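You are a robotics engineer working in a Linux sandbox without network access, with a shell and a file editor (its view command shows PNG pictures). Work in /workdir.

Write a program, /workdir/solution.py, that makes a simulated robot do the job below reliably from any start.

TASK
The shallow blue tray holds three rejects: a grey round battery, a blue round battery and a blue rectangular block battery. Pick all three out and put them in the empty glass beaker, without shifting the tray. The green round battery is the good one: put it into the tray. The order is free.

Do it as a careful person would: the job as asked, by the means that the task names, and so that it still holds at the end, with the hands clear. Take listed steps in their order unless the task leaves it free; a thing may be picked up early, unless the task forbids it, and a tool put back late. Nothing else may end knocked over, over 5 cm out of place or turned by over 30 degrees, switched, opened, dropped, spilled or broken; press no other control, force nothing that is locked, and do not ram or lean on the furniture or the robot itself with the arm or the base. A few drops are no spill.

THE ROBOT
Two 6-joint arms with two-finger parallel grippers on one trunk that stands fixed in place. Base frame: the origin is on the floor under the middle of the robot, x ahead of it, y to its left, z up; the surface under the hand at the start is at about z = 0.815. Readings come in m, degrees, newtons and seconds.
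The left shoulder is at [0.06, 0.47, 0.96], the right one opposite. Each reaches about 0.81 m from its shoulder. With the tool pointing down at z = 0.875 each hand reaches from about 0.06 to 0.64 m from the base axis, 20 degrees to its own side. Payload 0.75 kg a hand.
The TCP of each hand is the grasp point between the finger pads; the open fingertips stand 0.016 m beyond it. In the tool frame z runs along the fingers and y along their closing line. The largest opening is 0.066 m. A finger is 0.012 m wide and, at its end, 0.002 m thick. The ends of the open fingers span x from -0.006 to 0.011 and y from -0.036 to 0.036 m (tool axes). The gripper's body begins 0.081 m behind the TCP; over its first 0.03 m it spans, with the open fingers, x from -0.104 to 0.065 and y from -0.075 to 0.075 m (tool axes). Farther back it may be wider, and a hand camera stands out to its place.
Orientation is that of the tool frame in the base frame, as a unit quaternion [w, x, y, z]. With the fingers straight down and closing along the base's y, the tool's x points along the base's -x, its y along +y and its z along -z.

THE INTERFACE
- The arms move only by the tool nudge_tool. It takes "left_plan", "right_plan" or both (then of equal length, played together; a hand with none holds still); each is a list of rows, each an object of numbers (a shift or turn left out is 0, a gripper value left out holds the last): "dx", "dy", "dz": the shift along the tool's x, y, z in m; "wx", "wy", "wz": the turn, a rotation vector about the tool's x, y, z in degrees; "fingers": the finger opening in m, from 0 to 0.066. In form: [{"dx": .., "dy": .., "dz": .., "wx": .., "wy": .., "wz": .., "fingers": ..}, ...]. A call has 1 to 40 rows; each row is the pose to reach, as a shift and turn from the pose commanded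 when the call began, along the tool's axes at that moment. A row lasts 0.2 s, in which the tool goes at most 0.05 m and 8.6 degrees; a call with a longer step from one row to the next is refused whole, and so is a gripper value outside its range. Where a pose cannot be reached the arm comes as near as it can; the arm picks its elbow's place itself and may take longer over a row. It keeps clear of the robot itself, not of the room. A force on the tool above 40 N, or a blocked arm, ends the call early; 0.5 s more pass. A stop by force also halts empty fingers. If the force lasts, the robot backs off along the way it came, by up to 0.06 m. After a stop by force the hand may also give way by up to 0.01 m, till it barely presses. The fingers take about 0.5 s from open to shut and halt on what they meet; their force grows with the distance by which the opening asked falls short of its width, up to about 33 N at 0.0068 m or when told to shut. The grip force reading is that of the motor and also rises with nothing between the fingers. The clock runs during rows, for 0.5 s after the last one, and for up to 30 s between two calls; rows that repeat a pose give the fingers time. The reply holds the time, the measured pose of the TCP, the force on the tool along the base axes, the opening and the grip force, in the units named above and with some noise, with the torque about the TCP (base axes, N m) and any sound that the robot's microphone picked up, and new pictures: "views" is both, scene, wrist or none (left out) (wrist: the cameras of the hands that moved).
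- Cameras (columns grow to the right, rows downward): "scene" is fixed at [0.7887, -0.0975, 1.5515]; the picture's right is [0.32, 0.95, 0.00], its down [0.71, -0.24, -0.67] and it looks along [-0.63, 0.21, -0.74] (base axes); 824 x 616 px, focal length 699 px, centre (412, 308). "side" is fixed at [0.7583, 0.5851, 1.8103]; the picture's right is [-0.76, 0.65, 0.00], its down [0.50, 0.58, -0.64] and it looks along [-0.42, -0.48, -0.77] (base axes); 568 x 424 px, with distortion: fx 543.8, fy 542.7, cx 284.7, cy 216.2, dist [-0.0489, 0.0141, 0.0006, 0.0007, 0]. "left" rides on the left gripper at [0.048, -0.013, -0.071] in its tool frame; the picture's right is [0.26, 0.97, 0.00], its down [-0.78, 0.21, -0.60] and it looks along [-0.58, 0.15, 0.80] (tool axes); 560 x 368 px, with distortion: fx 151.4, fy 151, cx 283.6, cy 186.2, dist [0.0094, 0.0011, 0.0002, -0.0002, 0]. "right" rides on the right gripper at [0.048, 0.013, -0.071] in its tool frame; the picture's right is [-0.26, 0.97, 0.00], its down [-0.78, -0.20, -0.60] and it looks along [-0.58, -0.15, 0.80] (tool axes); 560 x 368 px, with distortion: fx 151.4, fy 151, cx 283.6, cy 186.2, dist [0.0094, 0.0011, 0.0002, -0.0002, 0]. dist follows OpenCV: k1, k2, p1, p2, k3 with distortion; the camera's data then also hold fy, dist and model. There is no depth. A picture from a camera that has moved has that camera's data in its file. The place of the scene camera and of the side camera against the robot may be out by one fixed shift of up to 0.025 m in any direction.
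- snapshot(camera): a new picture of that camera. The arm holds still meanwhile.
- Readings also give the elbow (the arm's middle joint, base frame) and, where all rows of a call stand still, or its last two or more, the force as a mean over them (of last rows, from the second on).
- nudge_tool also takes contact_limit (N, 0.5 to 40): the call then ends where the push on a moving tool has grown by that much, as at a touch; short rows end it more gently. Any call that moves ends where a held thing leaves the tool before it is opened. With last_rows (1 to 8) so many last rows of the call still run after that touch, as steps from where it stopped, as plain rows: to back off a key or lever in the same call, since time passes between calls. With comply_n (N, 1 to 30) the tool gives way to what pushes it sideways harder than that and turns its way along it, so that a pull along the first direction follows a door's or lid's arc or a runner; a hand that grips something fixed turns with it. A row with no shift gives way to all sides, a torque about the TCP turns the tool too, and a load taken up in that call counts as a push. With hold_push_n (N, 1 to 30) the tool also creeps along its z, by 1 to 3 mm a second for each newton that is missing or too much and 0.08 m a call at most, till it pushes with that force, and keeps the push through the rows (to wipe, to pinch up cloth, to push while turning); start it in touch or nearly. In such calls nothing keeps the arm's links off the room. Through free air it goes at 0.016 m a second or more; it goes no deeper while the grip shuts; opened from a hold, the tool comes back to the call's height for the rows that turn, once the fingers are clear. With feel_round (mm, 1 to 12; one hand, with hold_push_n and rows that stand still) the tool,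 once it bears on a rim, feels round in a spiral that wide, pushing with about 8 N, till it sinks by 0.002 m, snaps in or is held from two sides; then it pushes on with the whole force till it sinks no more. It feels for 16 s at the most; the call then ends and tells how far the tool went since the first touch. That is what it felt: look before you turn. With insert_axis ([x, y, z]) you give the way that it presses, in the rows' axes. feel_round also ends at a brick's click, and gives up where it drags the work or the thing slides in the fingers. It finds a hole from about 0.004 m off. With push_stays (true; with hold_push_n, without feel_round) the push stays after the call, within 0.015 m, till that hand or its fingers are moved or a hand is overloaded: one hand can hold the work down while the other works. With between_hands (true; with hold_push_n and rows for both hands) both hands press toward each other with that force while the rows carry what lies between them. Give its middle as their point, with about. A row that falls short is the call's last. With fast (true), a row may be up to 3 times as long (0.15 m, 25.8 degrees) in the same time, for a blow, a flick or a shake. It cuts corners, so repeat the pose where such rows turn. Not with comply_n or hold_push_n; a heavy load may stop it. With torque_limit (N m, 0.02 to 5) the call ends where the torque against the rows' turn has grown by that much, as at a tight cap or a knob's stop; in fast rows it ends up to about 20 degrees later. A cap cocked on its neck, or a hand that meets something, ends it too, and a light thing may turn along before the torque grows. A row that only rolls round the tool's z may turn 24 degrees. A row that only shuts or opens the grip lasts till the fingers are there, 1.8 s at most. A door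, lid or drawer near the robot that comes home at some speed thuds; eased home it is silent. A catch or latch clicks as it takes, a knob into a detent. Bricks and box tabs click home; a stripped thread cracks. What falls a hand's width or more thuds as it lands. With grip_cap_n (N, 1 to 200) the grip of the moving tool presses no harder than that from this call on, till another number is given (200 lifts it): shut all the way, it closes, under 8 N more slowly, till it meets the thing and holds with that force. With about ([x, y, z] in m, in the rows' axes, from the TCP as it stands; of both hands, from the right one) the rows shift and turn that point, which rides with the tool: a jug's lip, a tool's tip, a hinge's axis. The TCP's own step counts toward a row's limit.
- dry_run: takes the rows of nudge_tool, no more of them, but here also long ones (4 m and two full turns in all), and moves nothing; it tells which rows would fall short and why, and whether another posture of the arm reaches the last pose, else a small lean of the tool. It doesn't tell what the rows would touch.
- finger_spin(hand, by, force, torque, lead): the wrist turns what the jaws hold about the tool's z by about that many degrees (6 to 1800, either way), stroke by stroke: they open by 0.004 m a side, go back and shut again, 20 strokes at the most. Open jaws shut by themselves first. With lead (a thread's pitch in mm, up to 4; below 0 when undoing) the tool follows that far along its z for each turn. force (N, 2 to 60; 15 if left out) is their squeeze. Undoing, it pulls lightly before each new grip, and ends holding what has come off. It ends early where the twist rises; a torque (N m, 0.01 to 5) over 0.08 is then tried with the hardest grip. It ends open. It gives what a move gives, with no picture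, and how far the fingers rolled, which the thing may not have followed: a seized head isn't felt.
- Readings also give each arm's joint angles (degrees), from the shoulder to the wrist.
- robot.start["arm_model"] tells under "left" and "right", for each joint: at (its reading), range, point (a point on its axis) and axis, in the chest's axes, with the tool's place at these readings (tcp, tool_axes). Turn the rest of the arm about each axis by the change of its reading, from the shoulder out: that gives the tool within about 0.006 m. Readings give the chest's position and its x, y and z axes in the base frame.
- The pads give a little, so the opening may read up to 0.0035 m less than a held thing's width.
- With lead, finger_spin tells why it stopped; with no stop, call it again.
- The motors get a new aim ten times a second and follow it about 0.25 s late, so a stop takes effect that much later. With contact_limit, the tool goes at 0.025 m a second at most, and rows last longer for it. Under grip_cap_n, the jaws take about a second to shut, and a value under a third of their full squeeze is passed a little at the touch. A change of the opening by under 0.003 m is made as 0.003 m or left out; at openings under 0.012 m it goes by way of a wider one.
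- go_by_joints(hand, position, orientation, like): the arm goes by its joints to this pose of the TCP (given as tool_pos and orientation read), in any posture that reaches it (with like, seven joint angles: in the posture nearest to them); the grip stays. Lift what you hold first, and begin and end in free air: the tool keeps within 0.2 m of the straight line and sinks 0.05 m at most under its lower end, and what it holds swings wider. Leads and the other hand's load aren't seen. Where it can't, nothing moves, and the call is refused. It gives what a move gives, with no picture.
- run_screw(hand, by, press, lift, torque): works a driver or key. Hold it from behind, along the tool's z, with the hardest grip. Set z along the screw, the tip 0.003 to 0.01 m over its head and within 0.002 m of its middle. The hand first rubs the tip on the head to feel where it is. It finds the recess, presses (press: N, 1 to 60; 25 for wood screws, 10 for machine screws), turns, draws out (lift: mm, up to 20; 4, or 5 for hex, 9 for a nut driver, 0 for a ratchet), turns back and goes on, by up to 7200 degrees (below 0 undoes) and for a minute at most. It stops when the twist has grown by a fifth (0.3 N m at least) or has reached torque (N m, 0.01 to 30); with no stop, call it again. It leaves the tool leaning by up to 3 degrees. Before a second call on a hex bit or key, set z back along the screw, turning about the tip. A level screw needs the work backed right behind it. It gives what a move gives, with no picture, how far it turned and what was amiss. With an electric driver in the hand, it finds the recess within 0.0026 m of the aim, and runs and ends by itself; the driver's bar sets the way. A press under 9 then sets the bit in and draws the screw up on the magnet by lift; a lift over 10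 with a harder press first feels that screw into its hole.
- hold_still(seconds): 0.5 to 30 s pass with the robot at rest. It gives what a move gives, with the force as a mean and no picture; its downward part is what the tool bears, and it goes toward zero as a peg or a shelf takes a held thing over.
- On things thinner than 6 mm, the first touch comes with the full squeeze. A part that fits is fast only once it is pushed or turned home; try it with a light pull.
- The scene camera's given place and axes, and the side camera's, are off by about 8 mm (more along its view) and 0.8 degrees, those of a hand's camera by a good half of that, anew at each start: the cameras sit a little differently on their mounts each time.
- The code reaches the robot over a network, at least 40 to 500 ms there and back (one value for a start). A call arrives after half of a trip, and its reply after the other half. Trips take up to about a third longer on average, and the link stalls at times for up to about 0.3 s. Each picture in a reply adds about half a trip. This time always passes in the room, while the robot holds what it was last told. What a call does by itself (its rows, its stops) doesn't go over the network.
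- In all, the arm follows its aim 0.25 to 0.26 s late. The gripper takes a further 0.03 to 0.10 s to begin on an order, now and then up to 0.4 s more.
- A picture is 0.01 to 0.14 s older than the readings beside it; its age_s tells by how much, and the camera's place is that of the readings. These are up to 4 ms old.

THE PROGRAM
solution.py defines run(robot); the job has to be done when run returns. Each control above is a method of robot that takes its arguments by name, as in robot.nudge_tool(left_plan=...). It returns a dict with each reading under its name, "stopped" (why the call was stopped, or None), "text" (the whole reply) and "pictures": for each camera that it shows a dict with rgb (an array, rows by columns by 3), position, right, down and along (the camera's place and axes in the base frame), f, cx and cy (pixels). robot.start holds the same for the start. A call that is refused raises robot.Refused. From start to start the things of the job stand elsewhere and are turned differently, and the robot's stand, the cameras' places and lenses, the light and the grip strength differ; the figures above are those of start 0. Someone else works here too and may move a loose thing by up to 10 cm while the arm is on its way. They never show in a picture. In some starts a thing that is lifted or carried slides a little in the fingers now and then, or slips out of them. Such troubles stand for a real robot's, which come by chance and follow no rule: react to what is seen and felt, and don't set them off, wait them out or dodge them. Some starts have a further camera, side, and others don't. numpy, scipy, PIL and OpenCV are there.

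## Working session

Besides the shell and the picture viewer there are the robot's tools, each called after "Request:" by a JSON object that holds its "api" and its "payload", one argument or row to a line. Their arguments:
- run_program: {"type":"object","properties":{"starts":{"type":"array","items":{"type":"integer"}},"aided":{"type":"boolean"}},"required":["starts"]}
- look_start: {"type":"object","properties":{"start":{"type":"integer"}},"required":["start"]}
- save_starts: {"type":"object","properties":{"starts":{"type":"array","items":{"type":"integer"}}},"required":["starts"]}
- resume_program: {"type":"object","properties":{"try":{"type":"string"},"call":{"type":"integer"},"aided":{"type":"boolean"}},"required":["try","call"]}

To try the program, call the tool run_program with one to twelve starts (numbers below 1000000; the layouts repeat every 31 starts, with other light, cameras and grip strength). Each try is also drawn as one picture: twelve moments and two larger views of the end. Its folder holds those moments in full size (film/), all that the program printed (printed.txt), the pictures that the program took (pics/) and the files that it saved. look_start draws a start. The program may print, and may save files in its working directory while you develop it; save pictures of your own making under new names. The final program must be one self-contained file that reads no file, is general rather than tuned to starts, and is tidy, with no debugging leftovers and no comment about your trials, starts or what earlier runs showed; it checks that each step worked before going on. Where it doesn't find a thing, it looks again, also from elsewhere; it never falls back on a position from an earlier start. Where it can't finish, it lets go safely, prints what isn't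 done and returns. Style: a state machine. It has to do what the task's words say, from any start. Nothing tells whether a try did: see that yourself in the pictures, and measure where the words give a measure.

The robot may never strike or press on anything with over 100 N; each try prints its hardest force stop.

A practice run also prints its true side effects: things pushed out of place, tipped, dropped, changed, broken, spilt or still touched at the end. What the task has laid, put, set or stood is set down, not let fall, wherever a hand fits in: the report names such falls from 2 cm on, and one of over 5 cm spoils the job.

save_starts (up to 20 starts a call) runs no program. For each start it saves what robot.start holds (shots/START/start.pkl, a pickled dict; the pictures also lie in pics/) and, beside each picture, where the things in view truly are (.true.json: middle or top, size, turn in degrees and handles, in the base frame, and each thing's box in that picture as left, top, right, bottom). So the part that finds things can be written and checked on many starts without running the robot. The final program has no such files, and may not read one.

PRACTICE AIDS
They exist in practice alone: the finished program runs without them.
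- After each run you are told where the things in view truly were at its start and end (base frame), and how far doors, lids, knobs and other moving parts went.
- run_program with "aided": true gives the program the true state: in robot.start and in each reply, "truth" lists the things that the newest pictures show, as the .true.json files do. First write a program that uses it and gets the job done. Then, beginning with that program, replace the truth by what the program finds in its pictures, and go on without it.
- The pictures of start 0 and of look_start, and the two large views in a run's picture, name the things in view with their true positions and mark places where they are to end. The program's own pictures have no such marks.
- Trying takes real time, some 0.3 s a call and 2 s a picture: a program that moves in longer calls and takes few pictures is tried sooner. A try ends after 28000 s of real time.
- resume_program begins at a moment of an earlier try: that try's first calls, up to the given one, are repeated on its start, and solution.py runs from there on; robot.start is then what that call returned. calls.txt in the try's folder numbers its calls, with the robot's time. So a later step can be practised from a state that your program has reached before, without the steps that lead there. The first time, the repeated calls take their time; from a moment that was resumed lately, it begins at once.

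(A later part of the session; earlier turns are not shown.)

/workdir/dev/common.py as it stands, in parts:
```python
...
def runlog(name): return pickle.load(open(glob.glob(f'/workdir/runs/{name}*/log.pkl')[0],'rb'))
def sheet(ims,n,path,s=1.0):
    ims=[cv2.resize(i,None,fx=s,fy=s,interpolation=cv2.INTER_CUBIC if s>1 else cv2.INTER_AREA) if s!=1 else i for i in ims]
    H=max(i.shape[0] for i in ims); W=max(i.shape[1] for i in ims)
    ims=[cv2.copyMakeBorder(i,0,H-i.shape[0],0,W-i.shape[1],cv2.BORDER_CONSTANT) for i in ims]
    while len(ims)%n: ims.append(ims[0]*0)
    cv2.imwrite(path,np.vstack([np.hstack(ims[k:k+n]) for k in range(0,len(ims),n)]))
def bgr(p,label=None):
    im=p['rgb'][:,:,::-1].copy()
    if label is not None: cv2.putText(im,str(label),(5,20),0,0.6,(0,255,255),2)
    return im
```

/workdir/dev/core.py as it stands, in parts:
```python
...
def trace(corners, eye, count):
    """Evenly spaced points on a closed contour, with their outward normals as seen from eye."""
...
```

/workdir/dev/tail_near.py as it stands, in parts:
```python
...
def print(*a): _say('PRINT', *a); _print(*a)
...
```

Request:
{"api": "run_program", "payload": {
  "starts": [1,2,3,4,5,25,28,29],
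  "aided": true
}}

```text
start 1: the program ran to its end; ended at 221 s after 88 calls; force stops 0; side effects: none; picture: runs/038_start1/film.png
truly, at the start (base frame, m): block battery middle [0.449, -0.013, 0.843], turned 0.0 degrees; lab beaker middle [0.26, -0.09, 0.862], turned -29.0 degrees; rechargeable battery middle [0.44, -0.084, 0.826], turned 0.0 degrees; rechargeable battery middle [0.44, -0.052, 0.826], turned 0.0 degrees; rechargeable battery middle [0.322, -0.188, 0.822], turned -10.0 degrees; battery tray top [0.44, -0.05, 0.818], turned -90.0 degrees; battery tray middle [0.44, -0.05, 0.824], turned -90.0 degrees; cross screwdriver middle [0.5, -0.28, 0.83], turned -84.0 degrees; tester spring contact middle [0.521, 0.057, 0.841], slid to -0.0 (shut 0.0, open 0.004); battery tester middle [0.57, 0.05, 0.829], turned -98.0 degrees; test key middle [0.592, 0.047, 0.844], slid to -0.0 (shut 0.0, open 0.002); failed print middle [0.61, -0.18, 0.823], turned -90.0 degrees; printed gear middle [0.62, -0.25, 0.826], turned -90.0 degrees; right spring contact middle [0.611, 0.182, 0.841], slid to -0.0 (shut 0.0, open 0.004); plywood offcut middle [0.52, 0.31, 0.818], turned -40.0 degrees; left spring contact middle [0.611, 0.218, 0.841], slid to -0.0 (shut 0.0, open 0.004)
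truly, at the end (base frame, m): block battery middle [0.447, -0.009, 0.843], turned -8.0 degrees; lab beaker middle [0.26, -0.09, 0.862], turned -29.0 degrees; rechargeable battery middle [0.44, -0.083, 0.826], turned 0.0 degrees; rechargeable battery middle [0.44, -0.053, 0.826], turned 0.0 degrees; rechargeable battery middle [0.444, -0.041, 0.835], turned 45.0 degrees; battery tray top [0.44, -0.05, 0.818], turned -90.0 degrees; kitchen scale tare button middle [0.514, 0.365, 0.834], slid to -0.0 (shut 0.0, open 0.002); spray bottle trigger middle [0.59, -0.573, 1.04], turned to -0.0 degrees (shut 0.0, open 20.0); spray bottle middle [0.577, -0.539, 0.95], turned 110.0 degrees; plywood offcut middle [0.52, 0.31, 0.818], turned -40.0 degrees; cross screwdriver middle [0.5, -0.28, 0.83], turned -84.0 degrees; kitchen scale middle [0.6, 0.42, 0.824], turned -90.0 degrees
truly, parts that move: tester spring contact slides from 0 (shut) to 4 (open) mm: -0 at the start, -0 to -0 on the way, -0 at the end; test key slides from 0 (shut) to 2 (open) mm: -0 at the start, -0 to -0 on the way, -0 at the end; right spring contact slides from 0 (shut) to 4 (open) mm: -0 at the start, -0 to -0 on the way, -0 at the end; left spring contact slides from 0 (shut) to 4 (open) mm: -0 at the start, -0 to -0 on the way, -0 at the end; kitchen scale tare button slides from 0 (shut) to 2 (open) mm: -0 at the start, -0 to -0 on the way, -0 at the end; spray bottle trigger turns from 0 (shut) to 20 (open) degrees: -0 at the start, -0 to -0 on the way, -0 at the end
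Setback: the green battery is no longer where it was
Done: the three rejects are in the beaker and the green battery is in the tray.

start 2: the program ran to its end; ended at 277 s after 133 calls; force stops 0; side effects: none; picture: runs/038_start2/film.png
truly, at the start (base frame, m): block battery middle [0.599, 0.037, 0.843], turned 0.0 degrees; lab beaker middle [0.46, 0.101, 0.862], turned -103.0 degrees; rechargeable battery middle [0.59, -0.034, 0.826], turned 0.0 degrees; rechargeable battery middle [0.59, -0.002, 0.826], turned 0.0 degrees; rechargeable battery middle [0.514, -0.226, 0.822], turned -114.0 degrees; battery tray top [0.59, 0.0, 0.818], turned -90.0 degrees; index card middle [0.47, 0.97, 0.816], turned -90.0 degrees; bead cup middle [0.71, 0.77, 0.858], turned -90.0 degrees; battery tray middle [0.59, 0.0, 0.824], turned -90.0 degrees
truly, at the end (base frame, m): block battery middle [0.599, 0.038, 0.843], turned 0.0 degrees; lab beaker middle [0.46, 0.101, 0.862], turned -103.0 degrees; rechargeable battery middle [0.591, -0.044, 0.826], turned 1.0 degrees; rechargeable battery middle [0.592, 0.003, 0.826], turned 2.0 degrees; rechargeable battery middle [0.603, -0.02, 0.826], turned -163.0 degrees; battery tray top [0.591, 0.001, 0.818], turned -90.0 degrees
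truly, parts that move: tester spring contact slides from 0 (shut) to 4 (open) mm: -0 at the start, -0 to -0 on the way, -0 at the end; test key slides from 0 (shut) to 2 (open) mm: -0 at the start, -0 to -0 on the way, -0 at the end; right spring contact slides from 0 (shut) to 4 (open) mm: -0 at the start, -0 to -0 on the way, -0 at the end; left spring contact slides from 0 (shut) to 4 (open) mm: -0 at the start, -0 to -0 on the way, -0 at the end; kitchen scale tare button slides from 0 (shut) to 2 (open) mm: -0 at the start, -0 to -0 on the way, -0 at the end; charger switch turns from -12 (shut) to 12 (open) degrees: -12 at the start, -12 to -12 on the way, -12 at the end; spray bottle trigger turns from 0 (shut) to 20 (open) degrees: -0 at the start, -0 to -0 on the way, -0 at the end
Done: the three rejects are in the beaker and the green battery is in the tray.

start 3: the program ran to its end; ended at 169 s after 81 calls; force stops 0; side effects: none; picture: runs/038_start3/film.png
truly, at the start (base frame, m): block battery middle [0.449, -0.013, 0.843], turned 0.0 degrees; lab beaker middle [0.251, -0.088, 0.862], turned 150.0 degrees; rechargeable battery middle [0.44, -0.084, 0.826], turned 0.0 degrees; rechargeable battery middle [0.44, -0.052, 0.826], turned 0.0 degrees; rechargeable battery middle [0.353, -0.248, 0.822], turned -118.0 degrees; battery tray top [0.44, -0.05, 0.818], turned -90.0 degrees; battery tray middle [0.44, -0.05, 0.824], turned -90.0 degrees; cross screwdriver middle [0.5, -0.28, 0.83], turned -84.0 degrees; tester spring contact middle [0.521, 0.057, 0.841], slid to -0.0 (shut 0.0, open 0.004); battery tester middle [0.57, 0.05, 0.829], turned -98.0 degrees; test key middle [0.592, 0.047, 0.844], slid to -0.0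 (shut 0.0, open 0.002); failed print middle [0.61, -0.18, 0.823], turned -90.0 degrees; printed gear middle [0.62, -0.25, 0.826], turned -90.0 degrees; right spring contact middle [0.611, 0.182, 0.841], slid to -0.0 (shut 0.0, open 0.004); plywood offcut middle [0.52, 0.31, 0.818], turned -40.0 degrees; left spring contact middle [0.611, 0.218, 0.841], slid to -0.0 (shut 0.0, open 0.004)
truly, at the end (base frame, m): block battery middle [0.449, -0.013, 0.843], turned -1.0 degrees; lab beaker middle [0.251, -0.088, 0.862], turned 150.0 degrees; rechargeable battery middle [0.44, -0.083, 0.826], turned 0.0 degrees; rechargeable battery middle [0.442, -0.052, 0.826], turned 0.0 degrees; rechargeable battery middle [0.435, -0.047, 0.839], turned -91.0 degrees; battery tray top [0.44, -0.051, 0.818], turned -90.0 degrees; kitchen scale tare button middle [0.514, 0.365, 0.834], slid to -0.0 (shut 0.0, open 0.002); spray bottle trigger middle [0.59, -0.573, 1.04], turned to -0.0 degrees (shut 0.0, open 20.0); spray bottle middle [0.577, -0.539, 0.95], turned 110.0 degrees; plywood offcut middle [0.52, 0.31, 0.818], turned -40.0 degrees; cross screwdriver middle [0.5, -0.28, 0.83], turned -84.0 degrees; kitchen scale middle [0.6, 0.42, 0.824], turned -90.0 degrees
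truly, parts that move: tester spring contact slides from 0 (shut) to 4 (open) mm: -0 at the start, -0 to -0 on the way, -0 at the end; test key slides from 0 (shut) to 2 (open) mm: -0 at the start, -0 to -0 on the way, -0 at the end; right spring contact slides from 0 (shut) to 4 (open) mm: -0 at the start, -0 to -0 on the way, -0 at the end; left spring contact slides from 0 (shut) to 4 (open) mm: -0 at the start, -0 to -0 on the way, -0 at the end; kitchen scale tare button slides from 0 (shut) to 2 (open) mm: -0 at the start, -0 to -0 on the way, -0 at the end; spray bottle trigger turns from 0 (shut) to 20 (open) degrees: -0 at the start, -0 to -0 on the way, -0 at the end
Done: the three rejects are in the beaker and the green battery is in the tray.

start 4: the program ran to its end; ended at 618 s after 303 calls; force stops 0; side effects: none; picture: runs/038_start4/film.png
truly, at the start (base frame, m): block battery middle [0.499, -0.013, 0.843], turned 0.0 degrees; lab beaker middle [0.327, -0.148, 0.862], turned -175.0 degrees; rechargeable battery middle [0.49, -0.084, 0.826], turned 0.0 degrees; rechargeable battery middle [0.49, -0.052, 0.826], turned 0.0 degrees; rechargeable battery middle [0.457, -0.263, 0.822], turned 114.0 degrees; battery tray top [0.49, -0.05, 0.818], turned -90.0 degrees; bead cup middle [0.61, 0.72, 0.858], turned -90.0 degrees; cross screwdriver middle [0.55, -0.28, 0.83], turned -84.0 degrees; index card middle [0.37, 0.92, 0.816], turned -90.0 degrees; spray bottle trigger middle [0.64, -0.573, 1.04], turned to -0.0 degrees (shut 0.0, open 20.0); spray bottle middle [0.627, -0.539, 0.95], turned 110.0 degrees; battery tray middle [0.49, -0.05, 0.824], turned -90.0 degrees; printed gear middle [0.67, -0.25, 0.826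], turned -90.0 degrees; kitchen scale tare button middle [0.564, 0.365, 0.834], slid to -0.0 (shut 0.0, open 0.002); failed print middle [0.66, -0.18, 0.823], turned -90.0 degrees; rubber stamp middle [0.58, 0.95, 0.854], turned -90.0 degrees
truly, at the end (base frame, m): block battery middle [0.5, -0.011, 0.843], turned -3.0 degrees; lab beaker middle [0.327, -0.148, 0.862], turned -175.0 degrees; rechargeable battery middle [0.491, -0.083, 0.826], turned 0.0 degrees; rechargeable battery middle [0.496, -0.044, 0.826], turned 0.0 degrees; rechargeable battery middle [0.492, -0.053, 0.836], turned 54.0 degrees; battery tray top [0.491, -0.05, 0.818], turned -90.0 degrees; kitchen scale tare button middle [0.564, 0.365, 0.834], slid to -0.0 (shut 0.0, open 0.002); spray bottle trigger middle [0.64, -0.573, 1.04], turned to -0.0 degrees (shut 0.0, open 20.0); spray bottle middle [0.627, -0.539, 0.95], turned 110.0 degrees; cross screwdriver middle [0.55, -0.28, 0.83], turned -84.0 degrees; plywood offcut middle [0.57, 0.31, 0.818], turned -40.0 degrees
truly, parts that move: spray bottle trigger turns from 0 (shut) to 20 (open) degrees: -0 at the start, -0 to -0 on the way, -0 at the end; kitchen scale tare button slides from 0 (shut) to 2 (open) mm: -0 at the start, -0 to -0 on the way, -0 at the end; tester spring contact slides from 0 (shut) to 4 (open) mm: -0 at the start, -0 to -0 on the way, -0 at the end; test key slides from 0 (shut) to 2 (open) mm: -0 at the start, -0 to -0 on the way, -0 at the end; right spring contact slides from 0 (shut) to 4 (open) mm: -0 at the start, -0 to -0 on the way, -0 at the end; left spring contact slides from 0 (shut) to 4 (open) mm: -0 at the start, -0 to -0 on the way, -0 at the end; charger switch turns from -12 (shut) to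 12 (open) degrees: -12 at the start, -12 to -12 on the way, -12 at the end
Setback: the tray is no longer where it was
Setback: the tray is no longer where it was
Setback: the tray is no longer where it was
Setback: the tray is no longer where it was
Setback: the tray is no longer where it was
Setback: the tray is no longer where it was
Setback: the tray is no longer where it was
Setback: the tray is no longer where it was
Setback: the tray is no longer where it was
Setback: the tray is no longer where it was
Setback: the tray is no longer where it was
Done: the three rejects are in the beaker and the green battery is in the tray.

start 5: the program ran to its end; ended at 243 s after 100 calls; force stops 0; side effects: none; picture: runs/038_start5/film.png
truly, at the start (base frame, m): block battery middle [0.499, 0.137, 0.843], turned 0.0 degrees; lab beaker middle [0.377, 0.224, 0.862], turned 28.0 degrees; rechargeable battery middle [0.49, 0.066, 0.826], turned 0.0 degrees; rechargeable battery middle [0.49, 0.098, 0.826], turned 0.0 degrees; rechargeable battery middle [0.473, -0.07, 0.822], turned -39.0 degrees; battery tray top [0.49, 0.1, 0.818], turned -90.0 degrees; battery tray middle [0.49, 0.1, 0.824], turned -90.0 degrees; tester spring contact middle [0.571, 0.207, 0.841], slid to -0.0 (shut 0.0, open 0.004); cross screwdriver middle [0.55, -0.13, 0.83], turned -84.0 degrees; battery tester middle [0.62, 0.2, 0.829], turned -98.0 degrees; test key middle [0.642, 0.197, 0.844], slid to -0.0 (shut 0.0, open 0.002)
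truly, at the end (base frame, m): block battery middle [0.5, 0.14, 0.843], turned 2.0 degrees; lab beaker middle [0.377, 0.224, 0.862], turned 28.0 degrees; rechargeable battery middle [0.49, 0.068, 0.826], turned 0.0 degrees; rechargeable battery middle [0.491, 0.098, 0.826], turned 0.0 degrees; rechargeable battery middle [0.493, 0.097, 0.84], turned -48.0 degrees; battery tray top [0.49, 0.1, 0.818], turned -90.0 degrees; spray bottle trigger middle [0.64, -0.423, 1.04], turned to -0.0 degrees (shut 0.0, open 20.0); music kit middle [0.359, -0.684, 0.827], turned -90.0 degrees; kitchen scale tare button middle [0.564, 0.515, 0.834], slid to -0.0 (shut 0.0, open 0.002); spray bottle middle [0.627, -0.389, 0.95], turned 110.0 degrees; plywood offcut middle [0.57, 0.46, 0.818], turned -40.0 degrees; tester spring contact middle [0.571, 0.207, 0.841], slid to -0.0 (shut 0.0, open 0.004)
truly, parts that move: tester spring contact slides from 0 (shut) to 4 (open) mm: -0 at the start, -0 to -0 on the way, -0 at the end; test key slides from 0 (shut) to 2 (open) mm: -0 at the start, -0 to -0 on the way, -0 at the end; kitchen scale tare button slides from 0 (shut) to 2 (open) mm: -0 at the start, -0 to -0 on the way, -0 at the end; spray bottle trigger turns from 0 (shut) to 20 (open) degrees: -0 at the start, -0 to -0 on the way, -0 at the end; charger switch turns from -12 (shut) to 12 (open) degrees: -12 at the start, -12 to -12 on the way, -12 at the end
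Setback: the green battery is no longer where it was
Done: the three rejects are in the beaker and the green battery is in the tray.

start 25: the program ran to its end; ended at 303 s after 124 calls; force stops 2, the hardest at 40 N; side effects: none; picture: runs/038_start25/film.png
truly, at the start (base frame, m): block battery middle [0.549, 0.137, 0.843], turned 0.0 degrees; lab beaker middle [0.342, 0.03, 0.862], turned -116.0 degrees; rechargeable battery middle [0.54, 0.066, 0.826], turned 0.0 degrees; rechargeable battery middle [0.54, 0.098, 0.826], turned 0.0 degrees; rechargeable battery middle [0.542, -0.037, 0.822], turned -77.0 degrees; battery tray top [0.54, 0.1, 0.818], turned -90.0 degrees; battery tray middle [0.54, 0.1, 0.824], turned -90.0 degrees; cross screwdriver middle [0.6, -0.13, 0.83], turned -84.0 degrees; tester spring contact middle [0.621, 0.207, 0.841], slid to -0.0 (shut 0.0, open 0.004)
truly, at the end (base frame, m): block battery middle [0.549, 0.137, 0.843], turned 0.0 degrees; lab beaker middle [0.342, 0.03, 0.862], turned -116.0 degrees; rechargeable battery middle [0.54, 0.066, 0.826], turned 0.0 degrees; rechargeable battery middle [0.54, 0.098, 0.826], turned 0.0 degrees; rechargeable battery middle [0.589, -0.041, 0.822], turned -63.0 degrees; battery tray top [0.54, 0.1, 0.818], turned -90.0 degrees; music kit middle [0.409, -0.684, 0.827], turned -90.0 degrees; spray bottle trigger middle [0.69, -0.423, 1.04], turned to -0.0 degrees (shut 0.0, open 20.0); kitchen scale tare button middle [0.614, 0.515, 0.834], slid to -0.0 (shut 0.0, open 0.002); plywood offcut middle [0.62, 0.46, 0.818], turned -40.0 degrees; spray bottle middle [0.677, -0.389, 0.95], turned 110.0 degrees
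truly, parts that move: tester spring contact slides from 0 (shut) to 4 (open) mm: -0 at the start, -0 to -0 on the way, -0 at the end; kitchen scale tare button slides from 0 (shut) to 2 (open) mm: -0 at the start, -0 to -0 on the way, -0 at the end; spray bottle trigger turns from 0 (shut) to 20 (open) degrees: -0 at the start, -0 to -0 on the way, -0 at the end; test key slides from 0 (shut) to 2 (open) mm: -0 at the start, -0 to -0 on the way, -0 at the end; right spring contact slides from 0 (shut) to 4 (open) mm: -0 at the start, -0 to -0 on the way, -0 at the end; left spring contact slides from 0 (shut) to 4 (open) mm: -0 at the start, -0 to -0 on the way, -0 at the end; charger switch turns from -12 (shut) to 12 (open) degrees: -12 at the start, -12 to -12 on the way, -12 at the end
Setback: the fingers missed the green battery
Setback: grasp was cut short: stopped in row 3 (left hand): the force on the tool passed its limit at 40 N (the readings are from after the stop); the commanded pose is now the measured one
Not done: the green battery is not in its place (it was not found).

start 28: the program ran to its end; ended at 185 s after 96 calls; force stops 0; side effects: none; picture: runs/038_start28/film.png
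truly, at the start (base frame, m): block battery middle [0.549, 0.037, 0.843], turned 0.0 degrees; lab beaker middle [0.379, 0.029, 0.862], turned 125.0 degrees; rechargeable battery middle [0.54, -0.034, 0.826], turned 0.0 degrees; rechargeable battery middle [0.54, -0.002, 0.826], turned 0.0 degrees; rechargeable battery middle [0.416, -0.055, 0.822], turned -169.0 degrees; battery tray top [0.54, 0.0, 0.818], turned -90.0 degrees; battery tray middle [0.54, 0.0, 0.824], turned -90.0 degrees; cross screwdriver middle [0.6, -0.23, 0.83], turned -84.0 degrees; tester spring contact middle [0.621, 0.107, 0.841], slid to -0.0 (shut 0.0, open 0.004)
truly, at the end (base frame, m): block battery middle [0.549, 0.036, 0.843], turned 0.0 degrees; lab beaker middle [0.379, 0.029, 0.862], turned 125.0 degrees; rechargeable battery middle [0.54, -0.033, 0.826], turned 0.0 degrees; rechargeable battery middle [0.542, -0.004, 0.826], turned 0.0 degrees; rechargeable battery middle [0.536, -0.007, 0.84], turned -130.0 degrees; battery tray top [0.54, -0.001, 0.818], turned -90.0 degrees; kitchen scale tare button middle [0.614, 0.415, 0.834], slid to -0.0 (shut 0.0, open 0.002); spray bottle trigger middle [0.69, -0.523, 1.04], turned to -0.0 degrees (shut 0.0, open 20.0); plywood offcut middle [0.62, 0.36, 0.818], turned -40.0 degrees; spray bottle middle [0.677, -0.489, 0.95], turned 110.0 degrees
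truly, parts that move: tester spring contact slides from 0 (shut) to 4 (open) mm: -0 at the start, -0 to -0 on the way, -0 at the end; kitchen scale tare button slides from 0 (shut) to 2 (open) mm: -0 at the start, -0 to -0 on the way, -0 at the end; spray bottle trigger turns from 0 (shut) to 20 (open) degrees: -0 at the start, -0 to -0 on the way, -0 at the end; test key slides from 0 (shut) to 2 (open) mm: -0 at the start, -0 to -0 on the way, -0 at the end; right spring contact slides from 0 (shut) to 4 (open) mm: -0 at the start, -0 to -0 on the way, -0 at the end; left spring contact slides from 0 (shut) to 4 (open) mm: -0 at the start, -0 to -0 on the way, -0 at the end
Done: the three rejects are in the beaker and the green battery is in the tray.

start 29: the program ran to its end; ended at 195 s after 93 calls; force stops 0; side effects: none; picture: runs/038_start29/film.png
truly, at the start (base frame, m): block battery middle [0.499, 0.087, 0.843], turned 0.0 degrees; lab beaker middle [0.282, 0.152, 0.862], turned 75.0 degrees; rechargeable battery middle [0.49, 0.016, 0.826], turned 0.0 degrees; rechargeable battery middle [0.49, 0.048, 0.826], turned 0.0 degrees; rechargeable battery middle [0.421, -0.053, 0.822], turned 33.0 degrees; battery tray top [0.49, 0.05, 0.818], turned -90.0 degrees; battery tray middle [0.49, 0.05, 0.824], turned -90.0 degrees; cross screwdriver middle [0.55, -0.18, 0.83], turned -84.0 degrees; battery tester middle [0.62, 0.15, 0.829], turned -98.0 degrees; test key middle [0.642, 0.147, 0.844], slid to -0.0 (shut 0.0, open 0.002); plywood offcut middle [0.57, 0.41, 0.818], turned -40.0 degrees
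truly, at the end (base frame, m): block battery middle [0.499, 0.086, 0.843], turned 0.0 degrees; lab beaker middle [0.282, 0.152, 0.862], turned 75.0 degrees; rechargeable battery middle [0.49, 0.002, 0.826], turned -9.0 degrees; rechargeable battery middle [0.49, 0.05, 0.826], turned -1.0 degrees; rechargeable battery middle [0.477, 0.031, 0.826], turned 157.0 degrees; battery tray top [0.49, 0.049, 0.818], turned -90.0 degrees; spray bottle trigger middle [0.64, -0.473, 1.04], turned to -0.0 degrees (shut 0.0, open 20.0); kitchen scale tare button middle [0.564, 0.465, 0.834], slid to -0.0 (shut 0.0, open 0.002); spray bottle middle [0.627, -0.439, 0.95], turned 110.0 degrees; plywood offcut middle [0.57, 0.41, 0.818], turned -40.0 degrees; music kit middle [0.359, -0.734, 0.827], turned -90.0 degrees
truly, parts that move: test key slides from 0 (shut) to 2 (open) mm: -0 at the start, -0 to -0 on the way, -0 at the end; kitchen scale tare button slides from 0 (shut) to 2 (open) mm: -0 at the start, -0 to -0 on the way, -0 at the end; spray bottle trigger turns from 0 (shut) to 20 (open) degrees: -0 at the start, -0 to -0 on the way, -0 at the end; charger switch turns from -12 (shut) to 12 (open) degrees: -12 at the start, -12 to -12 on the way, -12 at the end; tester spring contact slides from 0 (shut) to 4 (open) mm: -0 at the start, -0 to -0 on the way, -0 at the end
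Done: the three rejects are in the beaker and the green battery is in the tray.
```

```bash
cd /workdir/dev; for s in 1 2 3 4 5 28 29; do echo "-- $s"; sed -n '/LAID/,/GRASP -> CARRY/p' /workdir/runs/038_start$s/trace.txt | grep "LAID\|clutter\|lowered\|CHOOSE -> APP\|sink\|PRINT\|APPROACH -> [AC]" | cut -c1-110; done; echo; sed -n '/LAID/,$p' /workdir/runs/038_start25/trace.txt | grep -v "travel\|lift lag" | cut -c1-140; python - <<'EOF'
from lib import *
log=runlog('038_start25'); ims=[]
i0=int([l for l in open('/workdir/runs/038_start25/trace.txt') if 'LAID' in l][0].split(']')[0][1:])
for i,(n,r,k) in enumerate(log):
    for h in ('left','right'):
        if h in (r.get('pictures') or {}) and i>i0: ims.append(bgr(r['pictures'][h],f'{i}{h[0]}'))
print(len(ims))
sheet(ims[2:22],4,'/workdir/out/a.jpg',0.72)
EOF
```

```text
-- 1
[36] LAID 27.4
[44]   clutter 4.5
[44] == CHOOSE -> APPROACH right green battery t 110 w 0.0661 cost 7.6 lean 26 roll -10 
[50] PRINT Setback: the green battery is no longer where it was
[57]   clutter 50.5
[57] == CHOOSE -> APPROACH right green battery t 149 w 0.0661 cost 0.9 lean 6 roll 0 
[65]   sink left 1.5 off [0.8 0.9 1.5] lag [-2.2  -0.18] 
-- 2
[43] LAID 16.9
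[54]   clutter 1.6
[54] == CHOOSE -> APPROACH right green battery t 120 w 0.0653 cost 12.6 lean 24 roll 0 
[57] == APPROACH -> APPROACH right green battery t 128 w 0.0593  
[61] == APPROACH -> APPROACH right green battery t 135 w 0.0593  
[65] == APPROACH -> APPROACH right green battery t 141 w 0.0593  
[77]   sink left 0.7 off [0.8 1.  0.7] lag [-2.2  -0.35] 
-- 3
[35] LAID 24.8
[42]   clutter 5.9
[42] == CHOOSE -> APPROACH right green battery t 97 w 0.0657 cost 0.8 lean 0 roll 0 
[57]   sink left 2.0 off [ 0.5 -0.4  2. ] lag [-2.2  -0.16] STUCK
-- 4
[35] LAID 24.9
[43]   clutter 18.0
[43] == CHOOSE -> APPROACH right green battery t 99 w 0.0658 cost 2.7 lean 21 roll -10 
[55]   sink left -0.3 off [ 1.9 -0.4 -0.3] lag [-2.2  -0.27] 
-- 5
[43] LAID 21.6
[51]   clutter 3.6
[53] == CHOOSE -> APPROACH left green battery t 127 w 0.066 cost 4.7 lean 31 roll 10 
[54] PRINT Setback: the green battery is no longer where it was
[63]   clutter None
[65] == CHOOSE -> APPROACH left green battery t 172 w 0.066 cost 2.0 lean 24 roll -5 
[68] == APPROACH -> APPROACH left green battery t 179 w 0.034  
[78]   sink left 1.0 off [-0.1  0.6  1. ] lag [-2.2  -0.52] 
-- 28
[53] LAID 21.5
[62]   clutter 12.4
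[62] == CHOOSE -> APPROACH right green battery t 120 w 0.0659 cost 2.5 lean 30 roll 0 
[71]   sink left 1.0 off [ 1.8 -0.8  1. ] lag [-2.2  -0.52] 
-- 29
[47] LAID 22.3
[56]   clutter 4.8
[56] == CHOOSE -> APPROACH right green battery t 121 w 0.0659 cost 9.6 lean 12 roll 0 
[65]   sink left -1.2 off [ 1.4 -0.7 -1.2] lag [-2.2  -0.07] 

[43] LAID 14.3
[45]   restate left [-0.04 -2.98 -0.01  0.04 -0.41  0.05]
[49]   refine tray [530.6  99.3 824. ] -2.0 moved [1.8 0.7] skew [-1.4  0.   0.2] share 1.0
[49]   accept tray 0.72 True armskew [-2.2 -0.5  0.6]
[50]   refine beaker [332.7  32.1 862.5] -0.0 moved [ 0.2 -0.4] skew [ 3.9 -0.  -0. ] share 0.93
[50]   accept beaker 0.91 True armskew [ 1.7 -0.5  0.6]
[52]   refine green battery [594.7 -13.1 822. ] -48.5 moved [-0.8 -0.6] skew [-0.4  0.  -0. ] share 0.77
[52]   accept green battery 0.8 True armskew [-7. -0.  0.]
[52]   clutter 5.4
[52] == SURVEY -> CHOOSE right green battery t 120 w 0.066  
[52] == CHOOSE -> APPROACH right green battery t 120 w 0.066 cost 19.8 lean 36 roll -4 
[54]   refine green battery [589.7  -9.7 822. ] 130.7 moved [3.  1.4] skew [4.7 0.  0. ] share 0.64
[54]   accept green battery 0.69 True armskew [-2.3 -0.   0. ]
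[56] == APPROACH -> GRASP right green battery t 130 w 0.0591  
[57]   creep 0.028 off [ 3.9  2.7 32.2] lean 0.3 lag [ 0.25 -0.27 -0.83 -0.64  0.08  0.69] [1 1 0 0 0 1]
[57]   refine green battery [590.3 -10.2 822. ] 131.7 moved [ 0.6 -0.5] skew [0.8 0.  0. ] share 0.69
[57]   accept green battery 0.73 True armskew [-1.4 -0.   0. ]
[58]   creep 0.012 off [ 2.3  1.5 11.8] lean 1.4 lag [ 0.2  -0.3  -0.88 -0.32  0.31  0.41] [1 1 0 0 0 1]
[58]   refine green battery [591.3 -10.5 822. ] 130.3 moved [ 1.1 -0.4] skew [ 0.4 -0.  -0. ] share 0.66
[58]   accept green battery 0.68 True armskew [-1. -0.  0.]
[58]   line_up True off [ 1.3  1.9 12.2] lag [ 0.2  -0.3  -0.88 -0.32  0.31  0.41] [1 1 0 0 0 1]
[71]   sink left 3.4 off [1.1 2.  3.5] lag [-2.2 -0.3] STUCK
[76] PRINT Setback: the fingers missed the green battery
[76] == GRASP -> SURVEY right green battery t 159 w 0.0584  [('battery', [0.54, 0.1, 0.824]), ('lab bea', [0.342, 0.03, 0.862])]
[81]   refine tray [531.5  99.  824. ] -1.9 moved [3.  0.6] skew [-4.  -0.2 -0.3] share 1.0
[81]   accept tray 0.75 True armskew [-2.3 -0.6  0.2]
[83]   refine beaker [333.6  30.  862.5] -0.0 moved [-0.2 -1.2] skew [1.9 0.  0. ] share 0.93
[83]   accept beaker 0.78 True armskew [-0.4 -0.6  0.2]
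[85]   refine green battery [591.1 -32.5 822. ] -63.7 moved [-0.7 -2.2] skew [-4.1 -0.   0. ] share 0.8
[85]   accept green battery 0.83 True armskew [-5.1 -0.   0. ]
[85]   clutter 5.7
[85] == SURVEY -> CHOOSE right green battery t 189 w 0.0655  
[87] == CHOOSE -> APPROACH left green battery t 197 w 0.0655 cost 27.2 lean 41 roll 21 
[88]   refine green battery [590.4 -34.4 822. ] -65.4 moved [ 1.8 -2.4] skew [ 3.7 -0.  -0. ] share 0.7
[88]   accept green battery 0.77 True armskew [ 3.3 -0.6  0.2]
[90] == APPROACH -> GRASP left green battery t 204 w 0.0232  
[91]   creep 0.028 off [ 1.9 -2.3 28.5] lean 0.3 lag [ 0.18 -0.35 -1.07 -0.38  0.04  0.26] [1 1 0 0 0 1]
[91]   refine green battery [592.8 -35.8 822. ] -66.7 moved [ 0.4 -3.4] skew [ 1.4 -0.  -0. ] share 0.65
[91]   accept green battery 0.74 True armskew [ 4.6 -0.6  0.2]
[92]   creep 0.012 off [ 4.2 -1.4 22.2] lean 0.9 lag [ 0.02  0.33 -0.78 -0.31 -0.22 -0.24] [1 1 0 0 0 0]
[92]   refine green battery [594.5 -37.2 822. ] -67.4 moved [-2.3 -1.4] skew [ 0.5  0.  -0. ] share 0.64
[92]   accept green battery 0.67 True armskew [ 5.1 -0.6  0.2]
[93]   line_up False off [ 5.2 -1.6 23.1] lag [-0.25 -0.07 -0.29  0.37 -0.4  -0.58] [0 1 0 1 0 0]
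[94]   line_up False off [ 4.6 -0.8 22.3] lag [-0.34 -0.09 -0.25 -0.26  0.08  0.11] [0 1 0 1 1 0]
[98]   sink left 18.0 off [ 4.8 -0.9 18.2] lag [-2.2  -0.09] STUCK
[102] PRINT Setback: grasp was cut short: stopped in row 3 (left hand): the force on the tool passed its limit at 40 N (the readings are fro
[104]   restate left [-0.01 -1.84 -1.44 -0.13  0.55  0.19]
[104] == RECOVER -> SURVEY left green battery t 225 w 0.0232  
[106]   restate left [-0.05 -3.3   0.55 -0.2  -0.35  0.05]
[110]   refine tray [533.9 125.7 824. ] -1.5 moved [-9.5 14.1] skew [-13.6   2.7   2.6] share 0.8
[110]   accept tray 0.66 True armskew [-18.8   2.7   2.6]
[111]   refine beaker [330.9  38.  862.5] -0.0 moved [0.9 3. ] skew [ 6. -0. -0.] share 0.74
[111]   accept beaker 0.67 True armskew [-12.8   2.6   2.6]
[113]   refine tray [528.2 130.7 824. ] -1.4 moved [-5.7  5. ] skew [-5.6  0.7  1.4] share 0.75
[113]   refine tray [526.9 129.9 824. ] -1.4 moved [-3.  12.2] skew [-4.6  0.4  1.8] share 0.76
[113]   refine tray [526.9 129.9 824. ] -1.4 moved [-3.  12.2] skew [-4.6  0.4  1.8] share 0.76
[113]   accept tray 0.52 True armskew [-17.3   3.    4.4]
[123] == SURVEY -> CHOOSE right green battery t 298 w 0.0655  
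[123] == CHOOSE -> FINISH right green battery t 298 w 0.0655 cost 27.2 lean 41 roll 21 
[124] == FINISH -> DONE right green battery t 303 w 0.0655  
[124] PRINT Not done: the green battery is not in its place (it was not found).
23
```

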